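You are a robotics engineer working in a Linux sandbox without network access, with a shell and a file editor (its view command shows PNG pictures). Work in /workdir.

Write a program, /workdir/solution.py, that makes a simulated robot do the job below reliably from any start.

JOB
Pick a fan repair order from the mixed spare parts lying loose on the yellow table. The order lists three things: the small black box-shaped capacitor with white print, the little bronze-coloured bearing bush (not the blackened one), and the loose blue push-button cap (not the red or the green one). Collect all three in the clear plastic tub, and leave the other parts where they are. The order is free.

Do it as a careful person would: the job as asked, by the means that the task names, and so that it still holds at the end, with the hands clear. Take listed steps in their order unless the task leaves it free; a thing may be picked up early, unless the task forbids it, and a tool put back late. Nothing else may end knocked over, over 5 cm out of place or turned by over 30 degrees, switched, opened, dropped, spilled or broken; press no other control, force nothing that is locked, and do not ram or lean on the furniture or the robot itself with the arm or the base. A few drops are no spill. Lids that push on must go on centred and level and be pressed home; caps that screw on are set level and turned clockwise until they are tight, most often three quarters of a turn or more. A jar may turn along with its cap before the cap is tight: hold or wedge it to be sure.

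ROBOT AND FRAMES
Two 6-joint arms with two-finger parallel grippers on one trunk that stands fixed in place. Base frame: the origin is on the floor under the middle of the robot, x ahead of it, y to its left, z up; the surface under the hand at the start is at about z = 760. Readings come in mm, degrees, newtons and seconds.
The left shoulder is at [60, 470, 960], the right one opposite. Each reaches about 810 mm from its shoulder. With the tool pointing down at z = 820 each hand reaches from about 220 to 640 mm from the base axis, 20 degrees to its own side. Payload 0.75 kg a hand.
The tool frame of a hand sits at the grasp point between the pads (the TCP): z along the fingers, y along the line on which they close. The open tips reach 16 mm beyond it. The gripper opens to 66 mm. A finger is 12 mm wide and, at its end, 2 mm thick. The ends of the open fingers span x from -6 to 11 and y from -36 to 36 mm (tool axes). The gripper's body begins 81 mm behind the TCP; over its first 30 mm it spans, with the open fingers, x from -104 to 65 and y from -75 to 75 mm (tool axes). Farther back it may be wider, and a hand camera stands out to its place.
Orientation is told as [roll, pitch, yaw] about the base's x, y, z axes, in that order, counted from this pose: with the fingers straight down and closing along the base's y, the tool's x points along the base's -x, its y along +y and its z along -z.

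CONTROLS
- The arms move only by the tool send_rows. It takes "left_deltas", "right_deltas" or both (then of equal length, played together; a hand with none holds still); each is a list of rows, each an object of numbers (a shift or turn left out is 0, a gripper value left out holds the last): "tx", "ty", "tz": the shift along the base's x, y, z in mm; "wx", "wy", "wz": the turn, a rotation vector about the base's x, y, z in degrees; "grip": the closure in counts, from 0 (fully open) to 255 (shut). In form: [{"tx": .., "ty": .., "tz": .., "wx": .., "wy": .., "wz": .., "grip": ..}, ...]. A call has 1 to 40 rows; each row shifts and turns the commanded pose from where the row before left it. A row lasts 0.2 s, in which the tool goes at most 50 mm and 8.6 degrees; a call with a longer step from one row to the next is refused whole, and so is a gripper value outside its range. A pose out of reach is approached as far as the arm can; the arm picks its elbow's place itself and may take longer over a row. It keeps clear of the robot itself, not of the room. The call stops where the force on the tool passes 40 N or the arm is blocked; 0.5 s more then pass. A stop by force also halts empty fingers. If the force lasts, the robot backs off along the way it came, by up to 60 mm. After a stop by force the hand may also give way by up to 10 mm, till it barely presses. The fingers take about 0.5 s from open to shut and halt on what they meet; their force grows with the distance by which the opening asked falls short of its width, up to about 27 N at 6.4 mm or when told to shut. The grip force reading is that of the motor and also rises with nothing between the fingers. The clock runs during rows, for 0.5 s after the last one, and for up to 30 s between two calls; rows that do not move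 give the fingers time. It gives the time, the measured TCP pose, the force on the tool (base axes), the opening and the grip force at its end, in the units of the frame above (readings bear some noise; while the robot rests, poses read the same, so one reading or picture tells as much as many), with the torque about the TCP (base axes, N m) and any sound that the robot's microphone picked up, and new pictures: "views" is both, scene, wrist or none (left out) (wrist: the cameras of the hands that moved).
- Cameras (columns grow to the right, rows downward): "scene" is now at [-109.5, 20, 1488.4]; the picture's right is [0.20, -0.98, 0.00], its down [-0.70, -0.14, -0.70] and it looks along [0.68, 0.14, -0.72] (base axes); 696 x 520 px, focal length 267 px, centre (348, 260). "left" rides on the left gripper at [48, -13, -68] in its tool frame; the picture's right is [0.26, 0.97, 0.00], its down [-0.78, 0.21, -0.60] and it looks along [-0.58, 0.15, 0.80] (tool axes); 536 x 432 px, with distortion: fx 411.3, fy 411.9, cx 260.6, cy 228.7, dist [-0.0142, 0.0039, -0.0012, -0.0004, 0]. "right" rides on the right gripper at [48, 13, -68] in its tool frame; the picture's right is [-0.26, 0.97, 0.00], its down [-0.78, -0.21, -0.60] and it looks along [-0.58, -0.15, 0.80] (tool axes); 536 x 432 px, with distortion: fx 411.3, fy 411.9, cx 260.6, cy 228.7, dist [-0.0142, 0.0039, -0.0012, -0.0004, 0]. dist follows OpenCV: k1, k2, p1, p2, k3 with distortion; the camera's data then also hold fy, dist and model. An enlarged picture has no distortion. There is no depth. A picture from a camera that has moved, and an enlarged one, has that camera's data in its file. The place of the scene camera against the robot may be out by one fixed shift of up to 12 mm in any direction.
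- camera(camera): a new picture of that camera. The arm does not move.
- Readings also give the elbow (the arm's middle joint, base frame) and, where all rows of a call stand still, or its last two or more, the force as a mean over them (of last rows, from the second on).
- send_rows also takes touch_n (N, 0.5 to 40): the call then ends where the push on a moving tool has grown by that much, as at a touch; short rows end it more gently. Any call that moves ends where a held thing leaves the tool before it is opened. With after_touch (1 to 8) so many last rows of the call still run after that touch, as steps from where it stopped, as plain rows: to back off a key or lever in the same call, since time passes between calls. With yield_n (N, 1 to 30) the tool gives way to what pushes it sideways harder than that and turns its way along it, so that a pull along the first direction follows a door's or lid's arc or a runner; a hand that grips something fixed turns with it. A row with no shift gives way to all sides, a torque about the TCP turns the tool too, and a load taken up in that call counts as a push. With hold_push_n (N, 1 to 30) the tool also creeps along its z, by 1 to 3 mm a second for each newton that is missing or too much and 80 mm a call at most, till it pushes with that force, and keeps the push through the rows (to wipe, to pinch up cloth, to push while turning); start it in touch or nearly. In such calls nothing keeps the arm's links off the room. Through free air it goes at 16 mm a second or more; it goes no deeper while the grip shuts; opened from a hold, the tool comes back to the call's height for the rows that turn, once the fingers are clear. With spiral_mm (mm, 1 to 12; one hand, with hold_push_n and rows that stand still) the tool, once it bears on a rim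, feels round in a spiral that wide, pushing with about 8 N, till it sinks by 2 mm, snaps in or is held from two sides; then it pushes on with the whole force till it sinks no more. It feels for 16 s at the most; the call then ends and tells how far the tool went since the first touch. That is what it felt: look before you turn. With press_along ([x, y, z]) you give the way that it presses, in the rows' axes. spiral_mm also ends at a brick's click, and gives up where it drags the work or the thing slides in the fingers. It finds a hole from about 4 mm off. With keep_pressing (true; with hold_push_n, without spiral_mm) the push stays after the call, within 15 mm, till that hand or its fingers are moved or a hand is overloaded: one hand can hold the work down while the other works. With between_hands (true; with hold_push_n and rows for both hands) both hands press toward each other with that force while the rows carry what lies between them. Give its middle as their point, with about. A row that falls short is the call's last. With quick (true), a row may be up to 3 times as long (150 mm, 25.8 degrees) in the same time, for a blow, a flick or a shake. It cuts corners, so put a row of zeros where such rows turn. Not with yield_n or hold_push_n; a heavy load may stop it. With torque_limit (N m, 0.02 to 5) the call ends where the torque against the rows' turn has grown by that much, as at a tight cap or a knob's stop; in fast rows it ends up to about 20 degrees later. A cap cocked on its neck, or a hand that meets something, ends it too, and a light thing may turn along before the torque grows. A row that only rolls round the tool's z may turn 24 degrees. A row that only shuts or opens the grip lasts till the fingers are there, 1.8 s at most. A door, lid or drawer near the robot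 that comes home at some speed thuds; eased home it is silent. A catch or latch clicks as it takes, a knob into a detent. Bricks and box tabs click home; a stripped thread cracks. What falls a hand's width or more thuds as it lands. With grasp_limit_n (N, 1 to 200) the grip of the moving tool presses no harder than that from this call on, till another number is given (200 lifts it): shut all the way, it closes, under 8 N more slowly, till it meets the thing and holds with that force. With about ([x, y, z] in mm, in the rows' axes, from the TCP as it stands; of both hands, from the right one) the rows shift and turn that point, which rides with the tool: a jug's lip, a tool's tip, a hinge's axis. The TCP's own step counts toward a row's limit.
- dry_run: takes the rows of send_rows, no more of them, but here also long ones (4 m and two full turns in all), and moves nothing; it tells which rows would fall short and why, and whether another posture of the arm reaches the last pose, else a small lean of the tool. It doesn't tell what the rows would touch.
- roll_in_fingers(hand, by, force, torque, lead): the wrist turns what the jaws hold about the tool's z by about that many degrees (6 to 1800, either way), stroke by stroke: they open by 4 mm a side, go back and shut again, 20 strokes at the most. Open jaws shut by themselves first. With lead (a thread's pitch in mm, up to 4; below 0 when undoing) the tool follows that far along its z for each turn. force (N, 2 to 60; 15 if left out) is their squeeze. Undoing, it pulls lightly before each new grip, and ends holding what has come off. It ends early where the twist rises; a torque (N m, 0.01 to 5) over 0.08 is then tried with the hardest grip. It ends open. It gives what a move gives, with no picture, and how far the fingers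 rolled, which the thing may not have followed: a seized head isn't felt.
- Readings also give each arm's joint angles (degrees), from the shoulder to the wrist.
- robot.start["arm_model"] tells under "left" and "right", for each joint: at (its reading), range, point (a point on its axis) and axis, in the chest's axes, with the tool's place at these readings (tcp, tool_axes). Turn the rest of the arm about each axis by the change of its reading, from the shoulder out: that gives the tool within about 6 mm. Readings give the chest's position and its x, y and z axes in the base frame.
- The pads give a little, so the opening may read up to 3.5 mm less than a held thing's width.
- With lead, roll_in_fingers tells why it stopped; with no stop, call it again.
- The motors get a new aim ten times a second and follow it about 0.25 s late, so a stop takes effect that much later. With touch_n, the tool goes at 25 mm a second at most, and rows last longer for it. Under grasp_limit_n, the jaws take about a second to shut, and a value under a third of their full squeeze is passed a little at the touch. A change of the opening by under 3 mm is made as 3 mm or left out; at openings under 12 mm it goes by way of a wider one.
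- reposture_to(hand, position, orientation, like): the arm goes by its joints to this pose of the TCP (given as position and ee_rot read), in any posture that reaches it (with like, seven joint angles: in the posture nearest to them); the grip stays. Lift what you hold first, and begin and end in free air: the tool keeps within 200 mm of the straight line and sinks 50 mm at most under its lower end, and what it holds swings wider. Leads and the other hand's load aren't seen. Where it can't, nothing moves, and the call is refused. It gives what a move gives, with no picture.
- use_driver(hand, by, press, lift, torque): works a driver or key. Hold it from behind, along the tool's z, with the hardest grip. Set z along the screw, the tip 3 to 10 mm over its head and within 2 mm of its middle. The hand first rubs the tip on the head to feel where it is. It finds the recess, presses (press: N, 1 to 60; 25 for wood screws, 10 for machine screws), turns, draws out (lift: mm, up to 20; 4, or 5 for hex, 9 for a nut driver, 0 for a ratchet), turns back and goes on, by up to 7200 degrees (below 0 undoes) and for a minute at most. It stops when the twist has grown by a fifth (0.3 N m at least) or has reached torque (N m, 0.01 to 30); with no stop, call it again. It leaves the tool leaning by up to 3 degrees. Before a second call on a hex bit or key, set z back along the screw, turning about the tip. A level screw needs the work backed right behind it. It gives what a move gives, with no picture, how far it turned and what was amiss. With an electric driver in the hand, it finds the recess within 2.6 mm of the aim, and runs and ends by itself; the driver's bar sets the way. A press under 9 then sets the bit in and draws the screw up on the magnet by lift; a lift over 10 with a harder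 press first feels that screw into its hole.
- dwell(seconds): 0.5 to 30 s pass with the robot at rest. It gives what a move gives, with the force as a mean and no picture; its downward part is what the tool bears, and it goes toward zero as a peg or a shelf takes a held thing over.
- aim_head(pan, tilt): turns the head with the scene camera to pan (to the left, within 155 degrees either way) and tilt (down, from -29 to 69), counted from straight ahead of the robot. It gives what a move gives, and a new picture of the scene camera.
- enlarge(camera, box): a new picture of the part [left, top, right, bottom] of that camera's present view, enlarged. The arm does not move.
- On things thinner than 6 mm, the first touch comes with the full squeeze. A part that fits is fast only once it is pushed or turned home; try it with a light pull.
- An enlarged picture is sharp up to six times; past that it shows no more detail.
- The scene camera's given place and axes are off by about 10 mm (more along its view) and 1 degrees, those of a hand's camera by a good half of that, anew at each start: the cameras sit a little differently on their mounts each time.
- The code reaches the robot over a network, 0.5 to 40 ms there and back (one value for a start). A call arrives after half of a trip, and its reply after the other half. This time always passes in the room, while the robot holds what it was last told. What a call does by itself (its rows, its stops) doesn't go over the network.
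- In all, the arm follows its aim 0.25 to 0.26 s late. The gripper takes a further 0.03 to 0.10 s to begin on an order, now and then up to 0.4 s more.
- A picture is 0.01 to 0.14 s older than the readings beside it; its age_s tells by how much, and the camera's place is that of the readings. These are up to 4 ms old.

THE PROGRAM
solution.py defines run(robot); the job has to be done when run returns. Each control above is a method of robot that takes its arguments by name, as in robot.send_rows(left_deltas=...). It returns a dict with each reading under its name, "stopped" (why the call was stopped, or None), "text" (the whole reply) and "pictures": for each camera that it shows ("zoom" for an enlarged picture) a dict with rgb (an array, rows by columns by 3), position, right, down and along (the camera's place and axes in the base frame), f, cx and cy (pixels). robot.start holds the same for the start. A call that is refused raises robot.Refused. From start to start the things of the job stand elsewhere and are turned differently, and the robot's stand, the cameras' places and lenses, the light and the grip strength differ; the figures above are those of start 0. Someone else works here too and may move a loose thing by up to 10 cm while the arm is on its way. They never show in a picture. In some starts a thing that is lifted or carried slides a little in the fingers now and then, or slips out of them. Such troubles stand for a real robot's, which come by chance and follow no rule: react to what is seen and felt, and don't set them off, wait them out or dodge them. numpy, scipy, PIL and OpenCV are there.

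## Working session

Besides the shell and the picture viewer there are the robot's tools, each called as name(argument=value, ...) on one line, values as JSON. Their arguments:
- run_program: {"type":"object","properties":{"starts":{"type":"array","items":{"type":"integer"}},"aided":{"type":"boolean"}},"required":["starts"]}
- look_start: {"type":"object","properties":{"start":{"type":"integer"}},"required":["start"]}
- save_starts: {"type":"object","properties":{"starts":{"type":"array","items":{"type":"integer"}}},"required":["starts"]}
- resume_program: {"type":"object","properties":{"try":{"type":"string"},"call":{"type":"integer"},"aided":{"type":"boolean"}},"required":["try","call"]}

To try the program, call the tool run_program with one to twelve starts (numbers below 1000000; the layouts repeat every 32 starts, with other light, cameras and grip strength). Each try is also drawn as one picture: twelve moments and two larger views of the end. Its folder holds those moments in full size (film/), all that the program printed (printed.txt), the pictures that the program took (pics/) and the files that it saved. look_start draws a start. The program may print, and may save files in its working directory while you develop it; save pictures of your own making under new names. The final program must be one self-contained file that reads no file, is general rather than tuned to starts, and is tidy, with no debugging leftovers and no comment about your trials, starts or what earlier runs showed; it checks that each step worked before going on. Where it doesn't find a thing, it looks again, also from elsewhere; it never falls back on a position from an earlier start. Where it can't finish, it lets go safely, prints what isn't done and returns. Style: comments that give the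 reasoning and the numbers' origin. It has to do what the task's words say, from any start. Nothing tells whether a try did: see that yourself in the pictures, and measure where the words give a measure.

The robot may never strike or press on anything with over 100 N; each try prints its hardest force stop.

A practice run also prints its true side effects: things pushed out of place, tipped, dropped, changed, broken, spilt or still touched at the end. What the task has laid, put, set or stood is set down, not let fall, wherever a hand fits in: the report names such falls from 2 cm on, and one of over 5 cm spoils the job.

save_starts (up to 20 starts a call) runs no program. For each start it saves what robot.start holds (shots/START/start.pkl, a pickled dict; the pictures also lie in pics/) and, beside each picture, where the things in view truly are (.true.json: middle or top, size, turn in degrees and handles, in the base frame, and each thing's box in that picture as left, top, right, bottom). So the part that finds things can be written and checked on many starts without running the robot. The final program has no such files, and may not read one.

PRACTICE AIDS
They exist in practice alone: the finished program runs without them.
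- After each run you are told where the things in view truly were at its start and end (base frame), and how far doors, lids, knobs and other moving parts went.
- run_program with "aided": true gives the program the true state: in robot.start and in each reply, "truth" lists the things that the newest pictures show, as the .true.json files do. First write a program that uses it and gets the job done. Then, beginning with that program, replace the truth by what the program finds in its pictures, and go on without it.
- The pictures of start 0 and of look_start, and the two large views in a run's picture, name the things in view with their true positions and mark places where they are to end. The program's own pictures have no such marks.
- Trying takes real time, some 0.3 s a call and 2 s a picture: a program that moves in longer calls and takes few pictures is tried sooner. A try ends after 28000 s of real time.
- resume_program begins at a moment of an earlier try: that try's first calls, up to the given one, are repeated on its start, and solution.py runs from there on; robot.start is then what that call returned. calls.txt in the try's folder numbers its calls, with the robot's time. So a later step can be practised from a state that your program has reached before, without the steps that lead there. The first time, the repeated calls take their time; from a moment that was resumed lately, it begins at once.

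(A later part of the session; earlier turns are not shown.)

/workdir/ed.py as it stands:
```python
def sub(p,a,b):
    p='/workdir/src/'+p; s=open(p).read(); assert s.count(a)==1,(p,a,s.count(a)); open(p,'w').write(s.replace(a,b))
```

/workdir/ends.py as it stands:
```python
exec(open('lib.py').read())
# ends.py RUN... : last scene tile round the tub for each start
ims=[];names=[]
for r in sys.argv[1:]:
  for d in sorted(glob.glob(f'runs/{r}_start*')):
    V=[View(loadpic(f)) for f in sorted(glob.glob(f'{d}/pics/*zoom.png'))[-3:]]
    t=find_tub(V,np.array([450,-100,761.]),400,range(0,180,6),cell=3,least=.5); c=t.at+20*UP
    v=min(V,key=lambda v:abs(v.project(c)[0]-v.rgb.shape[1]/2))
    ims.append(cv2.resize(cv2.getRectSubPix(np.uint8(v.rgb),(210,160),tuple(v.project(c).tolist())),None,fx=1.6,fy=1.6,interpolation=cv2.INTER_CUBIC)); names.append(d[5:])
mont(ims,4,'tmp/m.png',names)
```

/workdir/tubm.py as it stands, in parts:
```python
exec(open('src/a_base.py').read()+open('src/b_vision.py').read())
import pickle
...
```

run_program(starts=[324,356,340,350], aided=true)

```text
start 324: the program crashed; ended at 26 s after 17 calls; force stops 0; side effects: none; picture: runs/025_start324/film.png
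truly, at the start (base frame, mm): run capacitor middle [263.0, -404.0, 767.0], turned -152.0 degrees; parts tub middle [482.0, -40.0, 780.0], turned -11.0 degrees; bronze bearing bush middle [287.0, 81.0, 765.0], turned 64.0 degrees; spare key cap middle [358.0, 31.0, 769.0], turned -53.0 degrees; guard nut middle [480.0, 100.0, 766.0], turned -90.0 degrees; spare key cap middle [305.0, -220.0, 769.0], turned -90.0 degrees; spare key cap middle [445.0, -340.0, 769.0], turned -90.0 degrees; spinner knob middle [440.0, -450.0, 773.0], turned -90.0 degrees; left table drawer middle [440.0, 65.0, 658.0], slid to 0.0 (shut 0.0, open 340.0); socket switch middle [595.0, 272.0, 794.0], turned to -12.0 degrees (shut -12.0, open 12.0)
truly, at the end (base frame, mm): run capacitor middle [263.0, -404.0, 767.0], turned -152.0 degrees; parts tub middle [482.0, -40.0, 780.0], turned -11.0 degrees; spare key cap middle [358.0, 31.0, 769.0], turned -53.0 degrees; spinner knob middle [440.0, -450.0, 773.0], turned -90.0 degrees; spare key cap middle [305.0, -220.0, 769.0], turned -90.0 degrees; spare key cap middle [445.0, -340.0, 769.0], turned -90.0 degrees; right table drawer middle [440.0, -480.0, 658.0], slid to 0.0 (shut 0.0, open 340.0); socket switch middle [595.0, 272.0, 794.0], turned to -12.0 degrees (shut -12.0, open 12.0); guard nut middle [480.0, 100.0, 766.0], turned -90.0 degrees
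truly, parts that move: left table drawer slides from 0 (shut) to 340 (open) mm: 0 at the start, 0 to 0 on the way, 0 at the end; socket switch turns from -12 (shut) to 12 (open) degrees: -12 at the start, -12 to -12 on the way, -12 at the end; right table drawer slides from 0 (shut) to 340 (open) mm: 0 at the start, 0 to 0 on the way, 0 at the end
Traceback (most recent call last):
  File "solution.py", line 1171, in run
    if not job.repeat(job.advance, ROUNDS):
           ~~~~~~~~~~^^^^^^^^^^^^^^^^^^^^^
  File "solution.py", line 1158, in repeat
    if step():
       ~~~~^^
  File "solution.py", line 1139, in advance
    self.pick(min(names, key=lambda name: self.picks[name] // 4))  # after four tries, the next has its turn
    ~~~~~~~~~^^^^^^^^^^^^^^^^^^^^^^^^^^^^^^^^^^^^^^^^^^^^^^^^^^^^
  File "solution.py", line 1270, in g
    try: return f(self, *a)
                ~^^^^^^^^^^
  File "solution.py", line 1044, in pick
    if not arm.lower(plan.at + self.offset - 14 * UP) or arm.tip[2] > TABLE_Z + 8:
           ~~~~~~~~~^^^^^^^^^^^^^^^^^^^^^^^^^^^^^^^^^
  File "solution.py", line 1239, in g
    r = f(self, *a, **k); return r
  File "solution.py", line 243, in lower
    self.creep(0.3 * (goal - self.tip), step)
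    ~~~~~~~~~~^^^^^^^^^^^^^^^^^^^^^^^^^^^^^^^
  File "solution.py", line 216, in creep
    joints = [self.WAIST, self.PITCH] + [self.SHOULDER] * (down > 0)
                                        ~~~~~~~~~~~~~~~~^~~~~~~~~~~~
TypeError: can't multiply sequence by non-int of type 'numpy.bool'

start 356: the program crashed; ended at 38 s after 35 calls; force stops 0; side effects: none; picture: runs/025_start356/film.png
truly, at the start (base frame, mm): run capacitor middle [263.0, -404.0, 767.0], turned -152.0 degrees; parts tub middle [482.0, -40.0, 780.0], turned -11.0 degrees; spare key cap middle [358.0, 31.0, 769.0], turned -53.0 degrees; guard nut middle [480.0, 100.0, 766.0], turned -90.0 degrees; spare key cap middle [305.0, -220.0, 769.0], turned -90.0 degrees; left table drawer middle [440.0, 65.0, 658.0], slid to 0.0 (shut 0.0, open 340.0); spare key cap middle [445.0, -340.0, 769.0], turned -90.0 degrees; socket switch middle [594.0, 272.0, 794.0], turned to -12.0 degrees (shut -12.0, open 12.0); spinner knob middle [440.0, -450.0, 773.0], turned -90.0 degrees
truly, at the end (base frame, mm): run capacitor middle [336.0, -353.0, 767.0], turned -152.0 degrees; parts tub middle [482.0, -40.0, 780.0], turned -11.0 degrees; spare key cap middle [358.0, 31.0, 769.0], turned -53.0 degrees; spare key cap middle [445.0, -340.0, 769.0], turned -90.0 degrees; spare key cap middle [305.0, -220.0, 769.0], turned -90.0 degrees; spinner knob middle [440.0, -450.0, 773.0], turned -90.0 degrees; right table drawer middle [440.0, -480.0, 658.0], slid to 0.0 (shut 0.0, open 340.0); socket switch middle [594.0, 272.0, 794.0], turned to -12.0 degrees (shut -12.0, open 12.0); guard nut middle [480.0, 100.0, 766.0], turned -90.0 degrees
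truly, parts that move: left table drawer slides from 0 (shut) to 340 (open) mm: 0 at the start, 0 to 0 on the way, 0 at the end; socket switch turns from -12 (shut) to 12 (open) degrees: -12 at the start, -12 to -12 on the way, -12 at the end; right table drawer slides from 0 (shut) to 340 (open) mm: 0 at the start, 0 to 0 on the way, 0 at the end
Looking again: the capacitor is not where it was
Traceback (most recent call last):
  File "solution.py", line 1171, in run
    if not job.repeat(job.advance, ROUNDS):
           ~~~~~~~~~~^^^^^^^^^^^^^^^^^^^^^
  File "solution.py", line 1158, in repeat
    if step():
       ~~~~^^
  File "solution.py", line 1139, in advance
    self.pick(min(names, key=lambda name: self.picks[name] // 4))  # after four tries, the next has its turn
    ~~~~~~~~~^^^^^^^^^^^^^^^^^^^^^^^^^^^^^^^^^^^^^^^^^^^^^^^^^^^^
  File "solution.py", line 1270, in g
    try: return f(self, *a)
                ~^^^^^^^^^^
  File "solution.py", line 1044, in pick
    if not arm.lower(plan.at + self.offset - 14 * UP) or arm.tip[2] > TABLE_Z + 8:
           ~~~~~~~~~^^^^^^^^^^^^^^^^^^^^^^^^^^^^^^^^^
  File "solution.py", line 1239, in g
    r = f(self, *a, **k); return r
  File "solution.py", line 243, in lower
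    self.creep(0.3 * (goal - self.tip), step)
    ~~~~~~~~~~^^^^^^^^^^^^^^^^^^^^^^^^^^^^^^^
  File "solution.py", line 216, in creep
    joints = [self.WAIST, self.PITCH] + [self.SHOULDER] * (down > 0)
                                        ~~~~~~~~~~~~~~~~^~~~~~~~~~~~
TypeError: can't multiply sequence by non-int of type 'numpy.bool'

start 340: the program crashed; ended at 19 s after 18 calls; force stops 0; side effects: none; picture: runs/025_start340/film.png
truly, at the start (base frame, mm): run capacitor middle [310.0, -459.0, 767.0], turned 30.0 degrees; parts tub middle [474.0, -173.0, 780.0], turned -117.0 degrees; bronze bearing bush middle [353.0, 121.0, 765.0], turned -65.0 degrees; spare key cap middle [329.0, 35.0, 769.0], turned 152.0 degrees; spare key cap middle [445.0, -340.0, 769.0], turned -90.0 degrees; spinner knob middle [440.0, -450.0, 773.0], turned -90.0 degrees; blackened worn bush middle [325.0, 80.0, 765.0], turned -90.0 degrees; spare key cap middle [305.0, -220.0, 769.0], turned -90.0 degrees; guard nut middle [480.0, 100.0, 766.0], turned -90.0 degrees; right table drawer middle [440.0, -480.0, 658.0], slid to 0.0 (shut 0.0, open 340.0); left table drawer middle [440.0, 65.0, 658.0], slid to 0.0 (shut 0.0, open 340.0)
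truly, at the end (base frame, mm): run capacitor middle [310.0, -459.0, 767.0], turned 30.0 degrees; parts tub middle [474.0, -173.0, 780.0], turned -117.0 degrees; bronze bearing bush middle [353.0, 121.0, 765.0], turned -65.0 degrees; spare key cap middle [329.0, 35.0, 769.0], turned 152.0 degrees; spinner knob middle [440.0, -450.0, 773.0], turned -90.0 degrees; spare key cap middle [445.0, -340.0, 769.0], turned -90.0 degrees; right table drawer middle [440.0, -480.0, 658.0], slid to 0.0 (shut 0.0, open 340.0); spare key cap middle [305.0, -220.0, 769.0], turned -90.0 degrees; socket switch middle [594.0, 272.0, 794.0], turned to -12.0 degrees (shut -12.0, open 12.0); ring clasp middle [635.0, -655.0, 764.0], turned to 50.0 degrees (shut 0.0, open 70.0); blackened worn bush middle [325.0, 80.0, 765.0], turned -90.0 degrees; guard nut middle [480.0, 100.0, 766.0], turned -90.0 degrees
truly, parts that move: right table drawer slides from 0 (shut) to 340 (open) mm: 0 at the start, 0 to 0 on the way, 0 at the end; left table drawer slides from 0 (shut) to 340 (open) mm: 0 at the start, 0 to 0 on the way, 0 at the end; ring clasp turns from 0 (shut) to 70 (open) degrees: 50 at the start, 50 to 50 on the way, 50 at the end; socket switch turns from -12 (shut) to 12 (open) degrees: -12 at the start, -12 to -12 on the way, -12 at the end
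Traceback (most recent call last):
  File "solution.py", line 1171, in run
    if not job.repeat(job.advance, ROUNDS):
           ~~~~~~~~~~^^^^^^^^^^^^^^^^^^^^^
  File "solution.py", line 1158, in repeat
    if step():
       ~~~~^^
  File "solution.py", line 1139, in advance
    self.pick(min(names, key=lambda name: self.picks[name] // 4))  # after four tries, the next has its turn
    ~~~~~~~~~^^^^^^^^^^^^^^^^^^^^^^^^^^^^^^^^^^^^^^^^^^^^^^^^^^^^
  File "solution.py", line 1270, in g
    try: return f(self, *a)
                ~^^^^^^^^^^
  File "solution.py", line 1044, in pick
    if not arm.lower(plan.at + self.offset - 14 * UP) or arm.tip[2] > TABLE_Z + 8:
           ~~~~~~~~~^^^^^^^^^^^^^^^^^^^^^^^^^^^^^^^^^
  File "solution.py", line 1239, in g
    r = f(self, *a, **k); return r
  File "solution.py", line 243, in lower
    self.creep(0.3 * (goal - self.tip), step)
    ~~~~~~~~~~^^^^^^^^^^^^^^^^^^^^^^^^^^^^^^^
  File "solution.py", line 216, in creep
    joints = [self.WAIST, self.PITCH] + [self.SHOULDER] * (down > 0)
                                        ~~~~~~~~~~~~~~~~^~~~~~~~~~~~
TypeError: can't multiply sequence by non-int of type 'numpy.bool'

start 350: the program ran to its end; ended at 179 s after 189 calls; force stops 0; side effects: none; picture: runs/025_start350/film.png
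truly, at the start (base frame, mm): run capacitor middle [434.0, -139.0, 767.0], turned -56.0 degrees; parts tub middle [570.0, 30.0, 780.0], turned 45.0 degrees; spare key cap middle [406.0, 52.0, 769.0], turned -157.0 degrees; blackened worn bush middle [425.0, 280.0, 765.0], turned -90.0 degrees; spare key cap middle [405.0, -20.0, 769.0], turned -90.0 degrees; guard nut middle [580.0, 300.0, 766.0], turned -90.0 degrees; spare key cap middle [545.0, -140.0, 769.0], turned -90.0 degrees; spinner knob middle [540.0, -250.0, 773.0], turned -90.0 degrees; left table drawer middle [540.0, 265.0, 658.0], slid to 0.0 (shut 0.0, open 340.0); right table drawer middle [540.0, -280.0, 658.0], slid to 0.0 (shut 0.0, open 340.0); socket switch middle [695.0, 472.0, 794.0], turned to -12.0 degrees (shut -12.0, open 12.0)
truly, at the end (base frame, mm): run capacitor middle [587.0, 21.0, 771.0], turned -51.0 degrees; parts tub middle [576.0, 29.0, 780.0], turned 45.0 degrees; bronze bearing bush middle [552.0, 63.0, 769.0], turned -160.0 degrees; spare key cap middle [555.0, 62.0, 784.0], turned -149.0 degrees; blackened worn bush middle [425.0, 280.0, 765.0], turned -90.0 degrees; spinner knob middle [540.0, -250.0, 773.0], turned -90.0 degrees; guard nut middle [580.0, 300.0, 766.0], turned -90.0 degrees; spare key cap middle [545.0, -140.0, 769.0], turned -90.0 degrees; right table drawer middle [540.0, -280.0, 658.0], slid to 0.0 (shut 0.0, open 340.0); socket switch middle [695.0, 472.0, 794.0], turned to -12.0 degrees (shut -12.0, open 12.0); left table drawer middle [540.0, 265.0, 658.0], slid to 0.0 (shut 0.0, open 340.0); spare key cap middle [405.0, -20.0, 769.0], turned -90.0 degrees
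truly, parts that move: left table drawer slides from 0 (shut) to 340 (open) mm: 0 at the start, 0 to 0 on the way, 0 at the end; right table drawer slides from 0 (shut) to 340 (open) mm: 0 at the start, 0 to 0 on the way, 0 at the end; socket switch turns from -12 (shut) to 12 (open) degrees: -12 at the start, -12 to -12 on the way, -12 at the end; tilt knob turns from -180 (shut) to 90 (open) degrees: -0 at the start, -0 to -0 on the way, -0 at the end; motor shaft turns from 0 (shut) to 360 (open) degrees: 0 at the start, 0 to 0 on the way, 0 at the end
Looking again: the capacitor is not where it was
All three parts are in the tub.
```

```bash
cd /workdir && python3 - <<'EOF'
from ed import sub
sub('a_base.py', '[self.SHOULDER] * (down > 0)', '[self.SHOULDER] * bool(down)')
EOF
sh build.sh; grep -n "==\|plan\|STAT\|rec\|TROUBLE" runs/025_start350/log.txt | cut -c1-260; python3 ends.py 025
```

```text
3:== make_way
10:== survey
11:   rec #3 ['capacit [ 423.3 -130.5] y124 m1.06', 'bronze  [437.3 125.9] y0 m0.96', 'blue ca [397.9  62.8] y0 m0.95', 'guard n [569.6 313.1] y0 m0.94', 'knob [ 532.4 -238.8] y0 m0.93', 'red cap [398.2  -9.6] y0 m0.92', 'green c [ 538.2 -128.9] y0 m0.89', 'bl
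12:== pick capacitor
13:  plan left c29 at [538.4  64.6 761. ] yaw -40 lean 20 open 44 room 6.7 loose 50.0
14:  plan right c42 at [572.3  42.  761. ] yaw 45 lean 50 open 44 room 9.1 loose 50.0
15:  plan left c69 at [ 421.9 -128.4  761. ] yaw 304 lean 35 open 61 room 22.2 loose 50.0
16:  plan right c0 at [ 423.3 -130.5  761. ] yaw 394 lean 0 open 55 room 50.0 loose 50.0
20:  plan right c0 at [ 423.3 -130.5  761. ] yaw 399 lean 0 open 55 room 50.0 loose 50.0
24:   rec #5 ['bronze  [437.4 126.1] y0 m0.95', 'blue ca [397.9  62.8] y0 m0.94', 'red cap [397.9  -9.7] y0 m0.92', 'tub [561.  42.] y45 m0.63']
26:!! TROUBLE pick the capacitor is not where it was
27:== make_way
33:== survey
34:   rec #9 ['capacit [368.1 -48.9] y123 m1.06', 'blue ca [397.9  62.9] y0 m0.96', 'bronze  [437.5 126.1] y0 m0.95', 'guard n [569.7 313.2] y0 m0.94', 'knob [ 532.3 -238.8] y0 m0.93', 'green c [ 538.  -128.8] y0 m0.90', 'red cap [397.9  -9.7] y0 m0.90', 'blac
35:== pick capacitor
36:  plan left c39 at [538.4  64.6 761. ] yaw -40 lean 20 open 44 room 6.7 loose 50.0
37:  plan right c41 at [572.3  42.  761. ] yaw 45 lean 50 open 44 room 9.1 loose 50.0
38:  plan left c60 at [369.1 -50.4 761. ] yaw 303 lean 20 open 53 room 3.2 loose 50.0
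39:  plan right c1 at [368.1 -48.9 761. ] yaw 393 lean 0 open 55 room 23.2 loose 50.0
43:  plan right c0 at [368.1 -48.9 761. ] yaw 399 lean 0 open 55 room 26.6 loose 50.0
47:   rec #11 ['bronze  [437.3 125.8] y0 m0.96', 'knob [ 532.7 -238.3] y0 m0.94', 'blue ca [397.8  62.8] y0 m0.93', 'red cap [397.9  -9.6] y0 m0.90', 'tub [560.  43.] y45 m0.64']
69:  STAT touch capacitor z 760.4 lean -0 off [-1.3  0.6] m0.64
71:  STAT width capacitor 36.7
73:== deliver
74:  plan left c36 at [538.4  64.6 761. ] yaw -40 lean 20 open 46 room 6.7 loose 50.0
75:  plan right c41 at [572.3  42.  761. ] yaw 45 lean 50 open 46 room 9.1 loose 50.0
82:  STAT tubshift [-6.  0.  0.] offset [  2.6 -10.5   0. ]
100:  STAT release capacitor z 778.0 lean 48 plan z 761 
103:== make_way
110:== survey
111:   rec #22 ['capacit [579.1  31.9] y127 m1.04', 'blue ca [397.9  62.8] y0 m0.95', 'guard n [569.7 313.2] y0 m0.94', 'knob [ 532.5 -238.7] y0 m0.93', 'bronze  [437.  125.8] y0 m0.93', 'red cap [397.9  -9.7] y0 m0.92', 'green c [ 538.2 -128.9] y0 m0.89', 'bl
112:== pick bronze bush
113:  plan left c25 at [555.7  64.6 761. ] yaw -39 lean 25 open 22 room 9.0 loose 13.0
114:  plan right c64 at [550.   70.3 761. ] yaw 48 lean 50 open 22 room 5.4 loose 1.9
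115:  plan left c0 at [437.  125.8 761. ] yaw -42 lean 0 open 33 room 27.8 loose 50.0
116:  plan right c37 at [438.9 128.8 761. ] yaw 58 lean 35 open 33 room 11.5 loose 50.0
120:  plan left c0 at [437.  125.9 761. ] yaw -42 lean 0 open 33 room 27.8 loose 50.0
124:   rec #24 ['capacit [578.9  31.8] y128 m1.04', 'guard n [568.3 312.9] y0 m0.96', 'blue ca [397.9  62.8] y0 m0.93', 'bronze  [437.4 125.9] y0 m0.93', 'red cap [397.8  -9.6] y0 m0.91', 'green c [ 538.1 -128.8] y0 m0.86', 'blacken [415.  291.6] y0 m0.77', 't
142:  STAT touch bronze bush z 761.9 lean 1 off [-0.3  0.4] m0.97
144:  STAT width bronze bush 13.8
146:== deliver
147:  plan left c26 at [555.7  64.6 761. ] yaw -39 lean 25 open 23 room 8.8 loose 13.0
148:  plan right c75 at [550.   70.3 761. ] yaw 48 lean 50 open 23 room 5.1 loose 1.6
155:  STAT tubshift [-4.5  7.5  0. ] offset [5.8 6.1 0. ]
163:  STAT tubshift [-3.  3.  0.] offset [2.8 9.1 0. ]
184:  STAT release bronze bush z 765.1 lean 23 plan z 761 
187:== make_way
194:== survey
195:   rec #40 ['capacit [580.   30.8] y126 m1.04', 'blue ca [397.9  62.9] y0 m0.96', 'knob [ 532.4 -238.8] y0 m0.94', 'guard n [569.7 313.1] y0 m0.94', 'red cap [398.   -9.8] y0 m0.92', 'bronze  [544.7  76.1] y0 m0.89', 'green c [ 538.2 -128.8] y0 m0.89', 'bl
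196:== pick blue cap
197:  plan left c34 at [555.7  63.6 761. ] yaw -39 lean 25 open 21 room 9.1 loose 1.4
198:  plan right c96 at [555.7  63.6 761. ] yaw 47 lean 50 open 21 room 7.9 loose -3.3
199:  plan left c0 at [397.9  62.9 761. ] yaw -50 lean 0 open 32 room 28.3 loose 50.0
200:  plan right c11 at [399.1  64.8 761. ] yaw 58 lean 25 open 32 room 23.9 loose 50.0
204:  plan left c0 at [397.9  62.9 761. ] yaw -50 lean 0 open 32 room 28.4 loose 50.0
208:   rec #42 ['red cap [397.8  -9.7] y0 m0.93', 'green c [ 538.  -128.8] y0 m0.85', 'blue ca [396.9  62.4] y0 m0.80', 'blacken [414.5 292.2] y0 m0.74', 'tub [571.  35.] y47 m0.56']
233:  STAT touch blue cap z 761.8 lean 0 off [-0.3  1.7] m0.95
235:  STAT width blue cap 13.0
237:== deliver
238:  plan left c38 at [555.7  63.6 761. ] yaw -39 lean 25 open 22 room 9.0 loose 1.4
239:  plan right c94 at [578.3  41.  761. ] yaw 45 lean 50 open 22 room 8.7 loose -3.2
246:  STAT tubshift [-4.5  9.   0. ] offset [5.8 8.2 0. ]
254:  STAT tubshift [-3.   1.5  0. ] offset [2.8 9.7 0. ]
275:  STAT release blue cap z 774.8 lean 24 plan z 761 
278:== make_way
285:== survey
286:   rec #59 ['capacit [580.  31.] y128 m1.05', 'guard n [569.7 313.1] y0 m0.94', 'knob [ 532.3 -238.6] y0 m0.93', 'red cap [397.9  -9.6] y0 m0.92', 'green c [ 537.9 -128.8] y0 m0.90', 'blue ca [561.7  75.8] y0 m0.89', 'blacken [415.1 291.3] y0 m0.80', 'bron
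```

run_program(starts=[324,356,340], aided=true)

```text
start 324: the program ran to its end; ended at 222 s after 225 calls; force stops 0; side effects: none; picture: runs/026_start324/film.png
truly, at the start (base frame, mm): run capacitor middle [263.0, -404.0, 767.0], turned -152.0 degrees; parts tub middle [482.0, -40.0, 780.0], turned -11.0 degrees; bronze bearing bush middle [287.0, 81.0, 765.0], turned 64.0 degrees; spare key cap middle [358.0, 31.0, 769.0], turned -53.0 degrees; guard nut middle [480.0, 100.0, 766.0], turned -90.0 degrees; spare key cap middle [305.0, -220.0, 769.0], turned -90.0 degrees; spare key cap middle [445.0, -340.0, 769.0], turned -90.0 degrees; spinner knob middle [440.0, -450.0, 773.0], turned -90.0 degrees; left table drawer middle [440.0, 65.0, 658.0], slid to 0.0 (shut 0.0, open 340.0); socket switch middle [595.0, 272.0, 794.0], turned to -12.0 degrees (shut -12.0, open 12.0)
truly, at the end (base frame, mm): run capacitor middle [489.0, -51.0, 771.0], turned -43.0 degrees; parts tub middle [485.0, -36.0, 780.0], turned -11.0 degrees; bronze bearing bush middle [499.0, 5.0, 769.0], turned 95.0 degrees; spare key cap middle [486.0, -13.0, 773.0], turned -41.0 degrees; spinner knob middle [440.0, -450.0, 773.0], turned -90.0 degrees; spare key cap middle [445.0, -340.0, 769.0], turned -90.0 degrees; spare key cap middle [305.0, -220.0, 769.0], turned -90.0 degrees; socket switch middle [595.0, 272.0, 794.0], turned to -12.0 degrees (shut -12.0, open 12.0); right table drawer middle [440.0, -480.0, 658.0], slid to 0.0 (shut 0.0, open 340.0); blackened worn bush middle [325.0, 80.0, 765.0], turned -90.0 degrees; guard nut middle [480.0, 100.0, 766.0], turned -90.0 degrees
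truly, parts that move: left table drawer slides from 0 (shut) to 340 (open) mm: 0 at the start, 0 to 0 on the way, 0 at the end; socket switch turns from -12 (shut) to 12 (open) degrees: -12 at the start, -12 to -12 on the way, -12 at the end; right table drawer slides from 0 (shut) to 340 (open) mm: 0 at the start, 0 to 0 on the way, 0 at the end; ring clasp turns from 0 (shut) to 70 (open) degrees: 50 at the start, 50 to 50 on the way, 50 at the end; high speed button slides from 0 (shut) to 7 (open) mm: -0 at the start, -0 to -0 on the way, -0 at the end; medium speed button slides from 0 (shut) to 7 (open) mm: -0 at the start, -0 to -0 on the way, -0 at the end; tilt knob turns from -180 (shut) to 90 (open) degrees: -0 at the start, -0 to -0 on the way, -0 at the end; low speed button slides from 0 (shut) to 7 (open) mm: -0 at the start, -0 to -0 on the way, -0 at the end
Looking again: the capacitor is not where it was
All three parts are in the tub.

start 356: the program ran to its end; ended at 198 s after 199 calls; force stops 0; side effects: none; picture: runs/026_start356/film.png
truly, at the start (base frame, mm): run capacitor middle [263.0, -404.0, 767.0], turned -152.0 degrees; parts tub middle [482.0, -40.0, 780.0], turned -11.0 degrees; spare key cap middle [358.0, 31.0, 769.0], turned -53.0 degrees; guard nut middle [480.0, 100.0, 766.0], turned -90.0 degrees; spare key cap middle [305.0, -220.0, 769.0], turned -90.0 degrees; left table drawer middle [440.0, 65.0, 658.0], slid to 0.0 (shut 0.0, open 340.0); spare key cap middle [445.0, -340.0, 769.0], turned -90.0 degrees; socket switch middle [594.0, 272.0, 794.0], turned to -12.0 degrees (shut -12.0, open 12.0); spinner knob middle [440.0, -450.0, 773.0], turned -90.0 degrees
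truly, at the end (base frame, mm): run capacitor middle [488.0, -53.0, 771.0], turned -42.0 degrees; parts tub middle [484.0, -36.0, 780.0], turned -10.0 degrees; bronze bearing bush middle [496.0, 14.0, 769.0], turned 95.0 degrees; spare key cap middle [494.0, -13.0, 773.0], turned -39.0 degrees; spinner knob middle [440.0, -450.0, 773.0], turned -90.0 degrees; spare key cap middle [445.0, -340.0, 769.0], turned -90.0 degrees; spare key cap middle [305.0, -220.0, 769.0], turned -90.0 degrees; socket switch middle [594.0, 272.0, 794.0], turned to -12.0 degrees (shut -12.0, open 12.0); right table drawer middle [440.0, -480.0, 658.0], slid to 0.0 (shut 0.0, open 340.0); blackened worn bush middle [325.0, 80.0, 765.0], turned -90.0 degrees; guard nut middle [480.0, 100.0, 766.0], turned -90.0 degrees
truly, parts that move: left table drawer slides from 0 (shut) to 340 (open) mm: 0 at the start, 0 to 0 on the way, 0 at the end; socket switch turns from -12 (shut) to 12 (open) degrees: -12 at the start, -12 to -12 on the way, -12 at the end; right table drawer slides from 0 (shut) to 340 (open) mm: 0 at the start, 0 to 0 on the way, 0 at the end; medium speed button slides from 0 (shut) to 7 (open) mm: -0 at the start, -0 to -0 on the way, -0 at the end; tilt knob turns from -180 (shut) to 90 (open) degrees: -0 at the start, -0 to -0 on the way, -0 at the end; low speed button slides from 0 (shut) to 7 (open) mm: -0 at the start, -0 to -0 on the way, -0 at the end; off button slides from 0 (shut) to 7 (open) mm: -0 at the start, -0 to -0 on the way, -0 at the end; motor shaft turns from 0 (shut) to 360 (open) degrees: 0 at the start, 0 to 0 on the way, 0 at the end
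Looking again: the capacitor is not where it was
All three parts are in the tub.

start 340: the program ran to its end; ended at 200 s after 205 calls; force stops 0; side effects: none; picture: runs/026_start340/film.png
truly, at the start (base frame, mm): run capacitor middle [310.0, -459.0, 767.0], turned 30.0 degrees; parts tub middle [474.0, -173.0, 780.0], turned -117.0 degrees; bronze bearing bush middle [353.0, 121.0, 765.0], turned -65.0 degrees; spare key cap middle [329.0, 35.0, 769.0], turned 152.0 degrees; spare key cap middle [445.0, -340.0, 769.0], turned -90.0 degrees; spinner knob middle [440.0, -450.0, 773.0], turned -90.0 degrees; blackened worn bush middle [325.0, 80.0, 765.0], turned -90.0 degrees; spare key cap middle [305.0, -220.0, 769.0], turned -90.0 degrees; guard nut middle [480.0, 100.0, 766.0], turned -90.0 degrees; right table drawer middle [440.0, -480.0, 658.0], slid to 0.0 (shut 0.0, open 340.0); left table drawer middle [440.0, 65.0, 658.0], slid to 0.0 (shut 0.0, open 340.0)
truly, at the end (base frame, mm): run capacitor middle [452.0, -175.0, 771.0], turned 127.0 degrees; parts tub middle [477.0, -172.0, 780.0], turned -116.0 degrees; bronze bearing bush middle [508.0, -163.0, 769.0], turned -70.0 degrees; spare key cap middle [500.0, -208.0, 773.0], turned 147.0 degrees; spinner knob middle [440.0, -450.0, 773.0], turned -90.0 degrees; spare key cap middle [445.0, -340.0, 769.0], turned -90.0 degrees; spare key cap middle [305.0, -220.0, 769.0], turned -90.0 degrees; socket switch middle [594.0, 272.0, 794.0], turned to -12.0 degrees (shut -12.0, open 12.0); right table drawer middle [440.0, -480.0, 658.0], slid to 0.0 (shut 0.0, open 340.0); blackened worn bush middle [325.0, 80.0, 765.0], turned -90.0 degrees; guard nut middle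 [480.0, 100.0, 766.0], turned -90.0 degrees
truly, parts that move: right table drawer slides from 0 (shut) to 340 (open) mm: 0 at the start, 0 to 0 on the way, 0 at the end; left table drawer slides from 0 (shut) to 340 (open) mm: 0 at the start, 0 to 0 on the way, 0 at the end; ring clasp turns from 0 (shut) to 70 (open) degrees: 50 at the start, 50 to 50 on the way, 50 at the end; socket switch turns from -12 (shut) to 12 (open) degrees: -12 at the start, -12 to -12 on the way, -12 at the end; tilt knob turns from -180 (shut) to 90 (open) degrees: -0 at the start, -0 to -0 on the way, -0 at the end; motor shaft turns from 0 (shut) to 360 (open) degrees: 0 at the start, 0 to 0 on the way, 0 at the end
Looking again: the capacitor is not where it was
All three parts are in the tub.
```

```bash
cd /workdir && python3 t31.py 026; grep -n " lower" -B10 -A5 runs/026_start324/log.txt | head -40; grep -n " lower" -B10 -A5 runs/026_start340/log.txt | head -18; python3 ends.py 025
```

```text
reach 0-240 pick: n 2 push median 11.1 max 12.8, over 12: 1, rise after 0.0 max 0.1; troubles []
reach 280-320 pick: n 1 push median 10.2 max 10.2, over 12: 0, rise after 0.0 max 0.0; troubles []
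reach 420-500 deliver: n 1 push median 6.2 max 6.2, over 12: 0, rise after -0.1 max -0.1; troubles []
reach 500-800 pick: n 6 push median 5.3 max 8.5, over 12: 0, rise after 0.1 max 0.6; troubles []
reach 500-800 deliver: n 8 push median 5.5 max 6.9, over 12: 0, rise after 0.0 max 0.7; troubles []
65-      . [ 292.2 -452.6  770.7] w54.9 F [0.4 0.5 7. ] lead [ 0.2  0.2 -0.1 -0.2 -0.   0.5]
66-      . [ 292.4 -452.5  769. ] w54.9 F [1.2 0.1 7.6] lead [ 0.3  0.2 -0.2 -0.3  0.1  0.6]
67-      . [ 291.6 -452.7  767.4] w54.9 F [-3.7  1.5  7.2] lead [ 0.3  0.2 -0.1 -0.2 -0.3  0.6]
68-      . [ 291.8 -452.4  765.9] w54.9 F [-0.9 -1.6  6.5] lead [ 0.3  0.1 -0.1 -0.2 -0.2  0.4]
69-      . [ 290.6 -452.5  763.5] w54.9 F [-3.3 -1.   6.8] lead [ 0.3 -0.1 -0.2 -0.1 -0.2  0.4]
70-      . [ 290.  -452.3  762.2] w54.9 F [-4.  -2.1  6.4] lead [ 0.3 -0.  -0.2 -0.3 -0.4  0.5]
71-      . [ 291.1 -452.   760.6] w54.9 F [-2.7 -2.2  7.1] lead [ 0.2 -0.1 -0.1 -0.1 -0.3  0.2]
72-      . [ 291.3 -452.   760.1] w55.3 F [-6.2 -2.4 13.1] lead [ 0.2  0.1 -0.1 -0.1 -0.4  0.2]
73-      . [ 291.2 -452.1  760.2] w55.5 F [-4.  -3.1 16.5] lead [ 0.2  0.5 -0.1 -0.1 -0.7  0.3]
74-      . [ 291.3 -452.1  760.3] w55.7 F [ 2.6 -1.3 -8.1] lead [ 0.1 -1.4 -0.1  0.1 -0.7 -0.2]
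75: r lower [ 290.5 -452.2  747. ] -> True [ 291.3 -452.1  760.3] err [ 0.8  0.1 13.3] w55.7 sq1.6 F [ 2.6 -1.3 -8.1] yaw -63 lean -0 q [  4.   9. 146.  -0.  25.  67.]
76-   #14 ['capacit [ 290.8 -452.4] y26 m1.00', 'capacit [ 287.7 -435.8] y26 m0.59 ODD']
77-  STAT touch capacitor z 760.3 lean -0 off [ 0.  -0.6] m1.00
78-      . [ 293.6 -451.5  760.4] w36.3 F [ 3.5 -2.4 -2.1] lead [-0.1 -1.4 -0.1  0.3 -0.2 -0.7]
79-  STAT width capacitor 36.3
80- r go [ 293.6 -451.5  819. ] -63.5 0.3 -> None [ 295.2 -451.8  819.9] err [ 1.6 -0.2  0.9] w36.3 sq15.2 F [ -0.3   0.8 -11.7] yaw -64 lean 0 q [  4.  -4. 143.  -0.  40.  68.]
--
117-      . [484.6 -59.3 783.4] w36.3 F [-0.2 -1.6  4.5] lead [ 0.  -0.2 -0.4  0.2 -0.2 -0.3]
118-      . [484.6 -58.7 781.6] w36.3 F [3.4 0.9 5.5] lead [-0.  -0.1 -0.5  0.3 -0.1 -0.4]
119-      . [484.1 -59.4 777.2] w36.3 F [-5.3 -5.2  4.5] lead [-0.  -0.2 -0.6  0.3 -0.  -0.4]
120-      . [484.4 -59.  775.1] w36.3 F [-2.  -4.   4.5] lead [-0.  -0.3 -0.4  0.3 -0.3 -0.4]
121-      . [484.2 -59.1 773.2] w36.3 F [4.3 2.8 4.2] lead [-0.  -0.  -0.9  0.3  0.2 -0.4]
122-      . [483.2 -59.8 767.8] w36.3 F [-14.9 -14.5   3.6] lead [-0.  -0.4 -0.7  0.3 -0.5 -0.4]
123-      . [483.7 -59.4 766.7] w36.3 F [ -8.6 -10.3   5.7] lead [-0.  -0.2 -0.6  0.3 -0.6 -0.4]
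124-      . [484.3 -58.6 766.9] w36.3 F [-13.8 -14.7   7.5] lead [-0.1 -0.  -0.5  0.3 -0.7 -0.4]
125-      . [485.2 -57.6 767.1] w36.3 F [-4.1 -5.1  9.1] lead [-0.   0.3 -0.5  0.1 -0.4 -0.3]
126-      . [485.6 -57.  767.1] w36.3 F [ 1.3  0.8 -0.9] lead [-0.  -1.4 -0.6  0.1 -0.1 -0.3]
127: r lower [483.6 -59.6 747. ] -> True [485.6 -57.  767.1] err [ 2.   2.6 20.1] w36.3 sq15.3 F [ 1.3  0.8 -0.9] yaw 43 lean 14 q [44. 51. 64. -0. 51.  1.]
128-  STAT release capacitor z 767.1 lean 14 plan z 761 
129-      . [485.3 -57.6 766. ] w45.2 F [ 2.8  1.4 -1.6] lead [-0.  -1.5 -0.7  0.1 -0.1 -0.3]
130- r open_to 45.3 -> None [485.3 -57.6 766. ] err  w45.2 sq0.0 F [ 2.8  1.4 -1.6] yaw 43 lean 14 q [44. 51. 64. -0. 51.  1.]
131-== make_way
132- r go [485.3 -57.6 819. ] 43.4 14.0 -> None [485.  -57.6 818.6] err [-0.3  0.  -0.4] w45.2 sq0.1 F [-0.3 -0.1 -9. ] yaw 43 lean 14 q [44. 46. 62. -0. 58.  1.]
--
163-      . [286.7  78.3 775.3] w33.1 F [ -4.5 -11.7   5.7] lead [ 0.  -0.2 -0.6  0.  -0.3 -0.4]
164-      . [286.8  78.9 772.5] w33.1 F [-2.4 -9.2  3.6] lead [ 0.  -0.3 -0.6  0.  -0.1 -0.3]
165-      . [287.   79.1 770. ] w33.1 F [-3.5 -9.8  5.1] lead [-0.  -0.4 -0.5  0.1 -0.3 -0.3]
166-      . [287.3  80.2 769.1] w33.1 F [-0.4  0.6  5.3] lead [-0.  -0.1 -0.6  0.1  0.1 -0.2]
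167-      . [286.3  78.9 764.1] w33.1 F [ -7.3 -17.8   3.2] lead [-0.1 -0.4 -0.5  0.  -0.1 -0.2]
168-      . [286.   78.5 761.9] w33.1 F [-3.1 -8.   4.9] lead [-0.1 -0.2 -0.6 -0.1 -0.3 -0.1]
65-      . [ 284.3 -546.7  771.3] w55.1 F [-2.2  0.3  6.3] lead [ 0.3 -0.1  0.1 -0.3 -0.5  0.3]
66-      . [ 284.4 -546.6  769.5] w55.1 F [-1.1 -1.3  6.4] lead [ 0.3 -0.1  0.1 -0.3 -0.4  0.3]
67-      . [ 284.6 -546.8  768.4] w55.1 F [-2.5 -0.8  6.5] lead [ 0.4 -0.   0.1 -0.3 -0.4  0.3]
68-      . [ 285.1 -546.7  766.1] w55.1 F [-2.2 -0.5  7.2] lead [ 0.3 -0.2  0.1 -0.1 -0.1  0.1]
69-      . [ 285.8 -546.3  765. ] w55.1 F [ 1.7 -1.8  6.9] lead [ 0.2 -0.1  0.1 -0.2 -0.1  0.1]
70-      . [ 285.4 -546.   763.5] w55.1 F [-0.6 -0.3  5.5] lead [ 0.2 -0.1  0.  -0.1 -0.3 -0. ]
71-      . [ 285.4 -546.3  762. ] w55.1 F [ 0.1 -0.8  7.6] lead [ 0.3 -0.1 -0.  -0.3 -0.1  0.3]
72-      . [ 285.5 -546.3  761.2] w55.1 F [-1.5 -1.3 10.4] lead [ 0.3  0.1 -0.  -0.3 -0.3  0.3]
73-      . [ 285.7 -546.3  761.1] w55.3 F [-3.  -0.2 19.3] lead [ 0.2  0.4 -0.  -0.2 -0.5  0.1]
74-      . [ 285.6 -546.2  761.1] w55.3 F [ 3.2 -0.2 -6.7] lead [ 0.2 -1.4 -0.1 -0.2 -0.5  0.2]
75: r lower [ 284.8 -546.1  747. ] -> True [ 285.6 -546.2  761.1] err [ 0.8 -0.1 14.1] w55.3 sq1.1 F [ 3.2 -0.2 -6.7] yaw -57 lean -0 q [-19.  10. 144.   0.  27.  38.]
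76-   #14 ['capacit [ 285.1 -546.2] y37 m1.04']
77-  STAT touch capacitor z 761.1 lean -0 off [-0.3 -0.4] m1.04
78-      . [ 287.2 -546.8  761.4] w36.4 F [ 6.4 -1.2 -1.4] lead [-0.  -1.3 -0.1  0.3 -0.1 -0.2]
79-  STAT width capacitor 36.4
80- r go [ 287.2 -546.8  819. ] -56.9 0.2 -> None [ 288.7 -546.9  818.9] err [ 1.5 -0.1 -0.1] w36.4 sq12.8 F [-1.1  1.7 -9.9] yaw -57 lean 0 q [-19.  -2. 142.   0.  40.  38.]
--
104-      . [ 453.9 -177.4  796.5] w36.4 F [-4.6 -2.2  4.6] lead [-0.1 -0.4 -0.2  0.1 -0.  -0.1]
```

```bash
cd /workdir && sed -n 237,290p runs/025_start350/log.txt | cut -c1-400; ls runs/025_start350
```

```text
== deliver
  plan left c38 at [555.7  63.6 761. ] yaw -39 lean 25 open 22 room 9.0 loose 1.4
  plan right c94 at [578.3  41.  761. ] yaw 45 lean 50 open 22 room 8.7 loose -3.2
 l go [566.   62.8 828. ] -39.4 25 -> None [564.6  63.7 824.2] err [-1.4  0.9 -3.8] w13.0 sq13.8 F [-20.1  15.9   2. ] yaw -39 lean 24 q [39. 52. 54.  0. 51. -1.]
   tub [574.3  32.7 758. ] y45 m0.48 #47
   tub [572.8  38.7 758. ] y47 m0.53 #48
   tub [571.3  46.2 758. ] y47 m0.56 #49
   tub [572.8  49.2 758. ] y47 m0.63 #50
   tub [575.8  52.2 758. ] y47 m0.55 #51
  STAT tubshift [-4.5  9.   0. ] offset [5.8 8.2 0. ]
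      . [560.9  70.2 830. ] w13.0 F [ 23.1 -19.1  -3. ] lead [-0.3 -3.   0.5  0.1 -0.6 -0.3]
 l go [561.5  71.8 828. ] -39.4 25 -> None [560.9  70.2 830. ] err [-0.6 -1.6  2. ] w13.0 sq14.2 F [ 23.1 -19.1  -3. ] yaw -39 lean 25 q [38. 49. 58.  1. 48. -1.]
   tub [572.8  32.7 761. ] y45 m0.46 #52
   tub [569.8  40.2 761. ] y47 m0.52 #53
   tub [569.8  46.2 761. ] y47 m0.57 #54
   tub [569.8  50.7 761. ] y47 m0.61 #55
   tub [572.8  53.7 761. ] y47 m0.61 #56
  STAT tubshift [-3.   1.5  0. ] offset [2.8 9.7 0. ]
      . [556.6  77.2 824.7] w13.0 F [10.8 -9.   0.3] lead [-0.1 -1.2 -0.4 -0.   0.2  0. ]
      . [558.2  74.5 825.4] w13.0 F [ 8.5 -6.1  0.6] lead [ 0.2 -1.4 -0.5 -0.1 -0.3  0.2]
      . [558.7  73.  826.2] w13.0 F [12.6 -8.9 -0.2] lead [ 0.2 -1.4 -0.5 -0.1 -0.3  0.1]
 l align [558.5  73.3 761. ] -> None [558.7  73.  826.2] err [ 0.3 -0.4 65.2] w13.0 sq13.7 F [12.6 -8.9 -0.2] yaw -40 lean 25 q [38. 49. 59.  1. 48. -2.]
      . [559.1  72.5 825.1] w13.0 F [ 3.4 -1.4  4.5] lead [ 0.1 -0.1 -0.6  0.2  0.  -0.2]
      . [558.2  72.7 819.4] w13.0 F [-7.7  7.3  3.2] lead [ 0.1 -0.5 -0.5  0.1 -0.1 -0.1]
      . [558.4  72.8 815.6] w13.0 F [-12.1   9.4   2.2] lead [ 0.1 -0.4 -0.6  0.1  0.  -0.1]
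      . [557.8  73.3 810.7] w13.0 F [-20.1  17.3   2.4] lead [ 0.1 -0.6 -0.3  0.1 -0.6 -0.1]
      . [558.7  72.2 807.2] w13.0 F [-0.8  1.   4.4] lead [ 0.  -0.5 -0.3  0.1 -0.1 -0.1]
      . [558.4  72.3 802.9] w13.0 F [-9.8  8.4  2.7] lead [ 0.  -0.6 -0.1  0.1 -0.4 -0.1]
      . [557.8  72.8 797.6] w13.0 F [-7.7  7.2  3.6] lead [-0.  -0.6 -0.1  0.1 -0.3 -0.1]
      . [556.5  73.4 791.5] w13.0 F [-8.9  6.6  3.3] lead [-0.  -0.6 -0.1 -0.  -0.5 -0. ]
      . [557.3  72.8 787.3] w13.0 F [-1.6  0.9  4. ] lead [-0.1 -0.5 -0.1  0.  -0.2 -0.2]
      . [556.6  73.4 781.8] w13.0 F [-4.9  3.4  5.3] lead [-0.1 -0.5 -0.2 -0.1 -0.3 -0. ]
      . [556.6  74.3 776.3] w13.0 F [-8.3  5.8  4. ] lead [-0.  -0.6 -0.2 -0.2 -0.3  0.1]
      . [558.6  72.9 774.9] w13.0 F [-6.3  3.5  5.3] lead [ 0.  -0.2 -0.2 -0.3  0.2  0.3]
      . [558.9  72.8 774.8] w13.0 F [-7.8  5.3  7.3] lead [-0.  -0.  -0.2 -0.1 -0.3  0.2]
      . [559.2  72.4 774.8] w13.0 F [-18.   14.2   9.8] lead [-0.   0.1 -0.  -0.1 -0.6  0.1]
      . [559.4  72.3 774.8] w13.0 F [-3.9  2.9  0.8] lead [-0.  -1.4 -0.1 -0.2 -0.5  0.3]
 l lower [558.5  73.3 747. ] -> True [559.4  72.3 774.8] err [ 1.  -1.  27.8] w13.0 sq13.9 F [-3.9  2.9  0.8] yaw -40 lean 24 q [38. 54. 58.  1. 44. -2.]
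  STAT release blue cap z 774.8 lean 24 plan z 761 
      . [559.5  72.3 774.9] w22.1 F [-3.2  3.2  0. ] lead [-0.  -1.4 -0.  -0.2 -0.5  0.3]
 l open_to 22.0 -> None [559.5  72.3 774.9] err  w22.1 sq0.0 F [-3.2  3.2  0. ] yaw -40 lean 24 q [38. 54. 58.  1. 44. -2.]
== make_way
 l go [559.5  72.3 819. ] -39.6 23.5 -> None [560.5  72.6 819. ] err [ 0.9  0.2 -0. ] w22.1 sq0.0 F [-3.6  2.  -7.7] yaw -40 lean 24 q [38. 50. 57.  1. 50. -2.]
 l go [491.3 170.8 931. ] -39.7 23.5 -> None [490.1 169.3 933.1] err [-1.2 -1.5  2.1] w22.1 sq0.0 F [ 15.6 -10.4  -0.7] yaw -40 lean 24 q [34. 19. 88.  3. 49. -7.]
 l go [330. 400. 990.] 0 0 -> None [329.3 398.8 989.8] err [-0.7 -1.2 -0.2] w22.1 sq0.1 F [12.  -4.6  2.2] yaw -0 lean 0 q [ 15. -14. 115.   0.  78.  15.]
 l jump [330. 400. 990.] -> None [328.5 399.8 989.3] err [-1.5 -0.2 -0.7] w22.1 sq0.0 F [-3.2  0.4  3.2] yaw -0 lean 0 q [ 15. -14. 115.   0.  78.  14.]
      . [328.1 400.  987.7] w66.0 F [-7.1  0.8 -2.5] lead [-0.1 -0.1 -0.4 -0.  -0.1 -0.1]
 l open_to 66 -> None [328.1 400.  987.7] err  w66.0 sq0.0 F [-7.1  0.8 -2.5] yaw -0 lean -1 q [ 14. -13. 115.   0.  79.  14.]
== survey
   rec #59 ['capacit [580.  31.] y128 m1.05', 'guard n [569.7 313.1] y0 m0.94', 'knob [ 532.3 -238.6] y0 m0.93', 'red cap [397.9  -9.6] y0 m0.92', 'green c [ 537.9 -128.8] y0 m0.90', 'blue ca [561.7  75.8] y0 m0.89', 'blacken [415.1 291.3] y0 m0.80', 'bronze  [545.4  75.3] y0 m0.78', 'tub [568.  41.] y45 m0.61']
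calls.txt
film
film.png
log.txt
o001_s.jpg
o002_s.jpg
o003_s.jpg
o004_w.jpg
o005_s.jpg
o006_w.jpg
o007_s.jpg
o008_s.jpg
o009_s.jpg
o010_w.jpg
o011_s.jpg
o012_w.jpg
o013_w.jpg
o014_w.jpg
o015_t.jpg
o016_t.jpg
o017_t.jpg
o018_t.jpg
o019_t.jpg
o020_s.jpg
o021_s.jpg
o022_s.jpg
o023_w.jpg
o024_s.jpg
o025_w.jpg
o026_w.jpg
o027_w.jpg
o028_t.jpg
o029_t.jpg
o030_t.jpg
o031_t.jpg
o032_t.jpg
o033_t.jpg
o034_t.jpg
o035_t.jpg
o036_t.jpg
o037_t.jpg
o038_s.jpg
o039_s.jpg
o040_s.jpg
o041_w.jpg
o042_s.jpg
o043_w.jpg
o044_w.jpg
o045_w.jpg
o046_w.jpg
o047_t.jpg
o048_t.jpg
o049_t.jpg
o050_t.jpg
o051_t.jpg
o052_t.jpg
o053_t.jpg
o054_t.jpg
o055_t.jpg
o056_t.jpg
o057_s.jpg
o058_s.jpg
o059_s.jpg
pics
printed.txt
solution.py
v015.pkl
v016.pkl
v017.pkl
v018.pkl
v019.pkl
v028.pkl
v029.pkl
v030.pkl
v031.pkl
v032.pkl
v033.pkl
v034.pkl
v035.pkl
v036.pkl
v037.pkl
v047.pkl
v048.pkl
v049.pkl
v050.pkl
v051.pkl
v052.pkl
v053.pkl
v054.pkl
v055.pkl
v056.pkl
```

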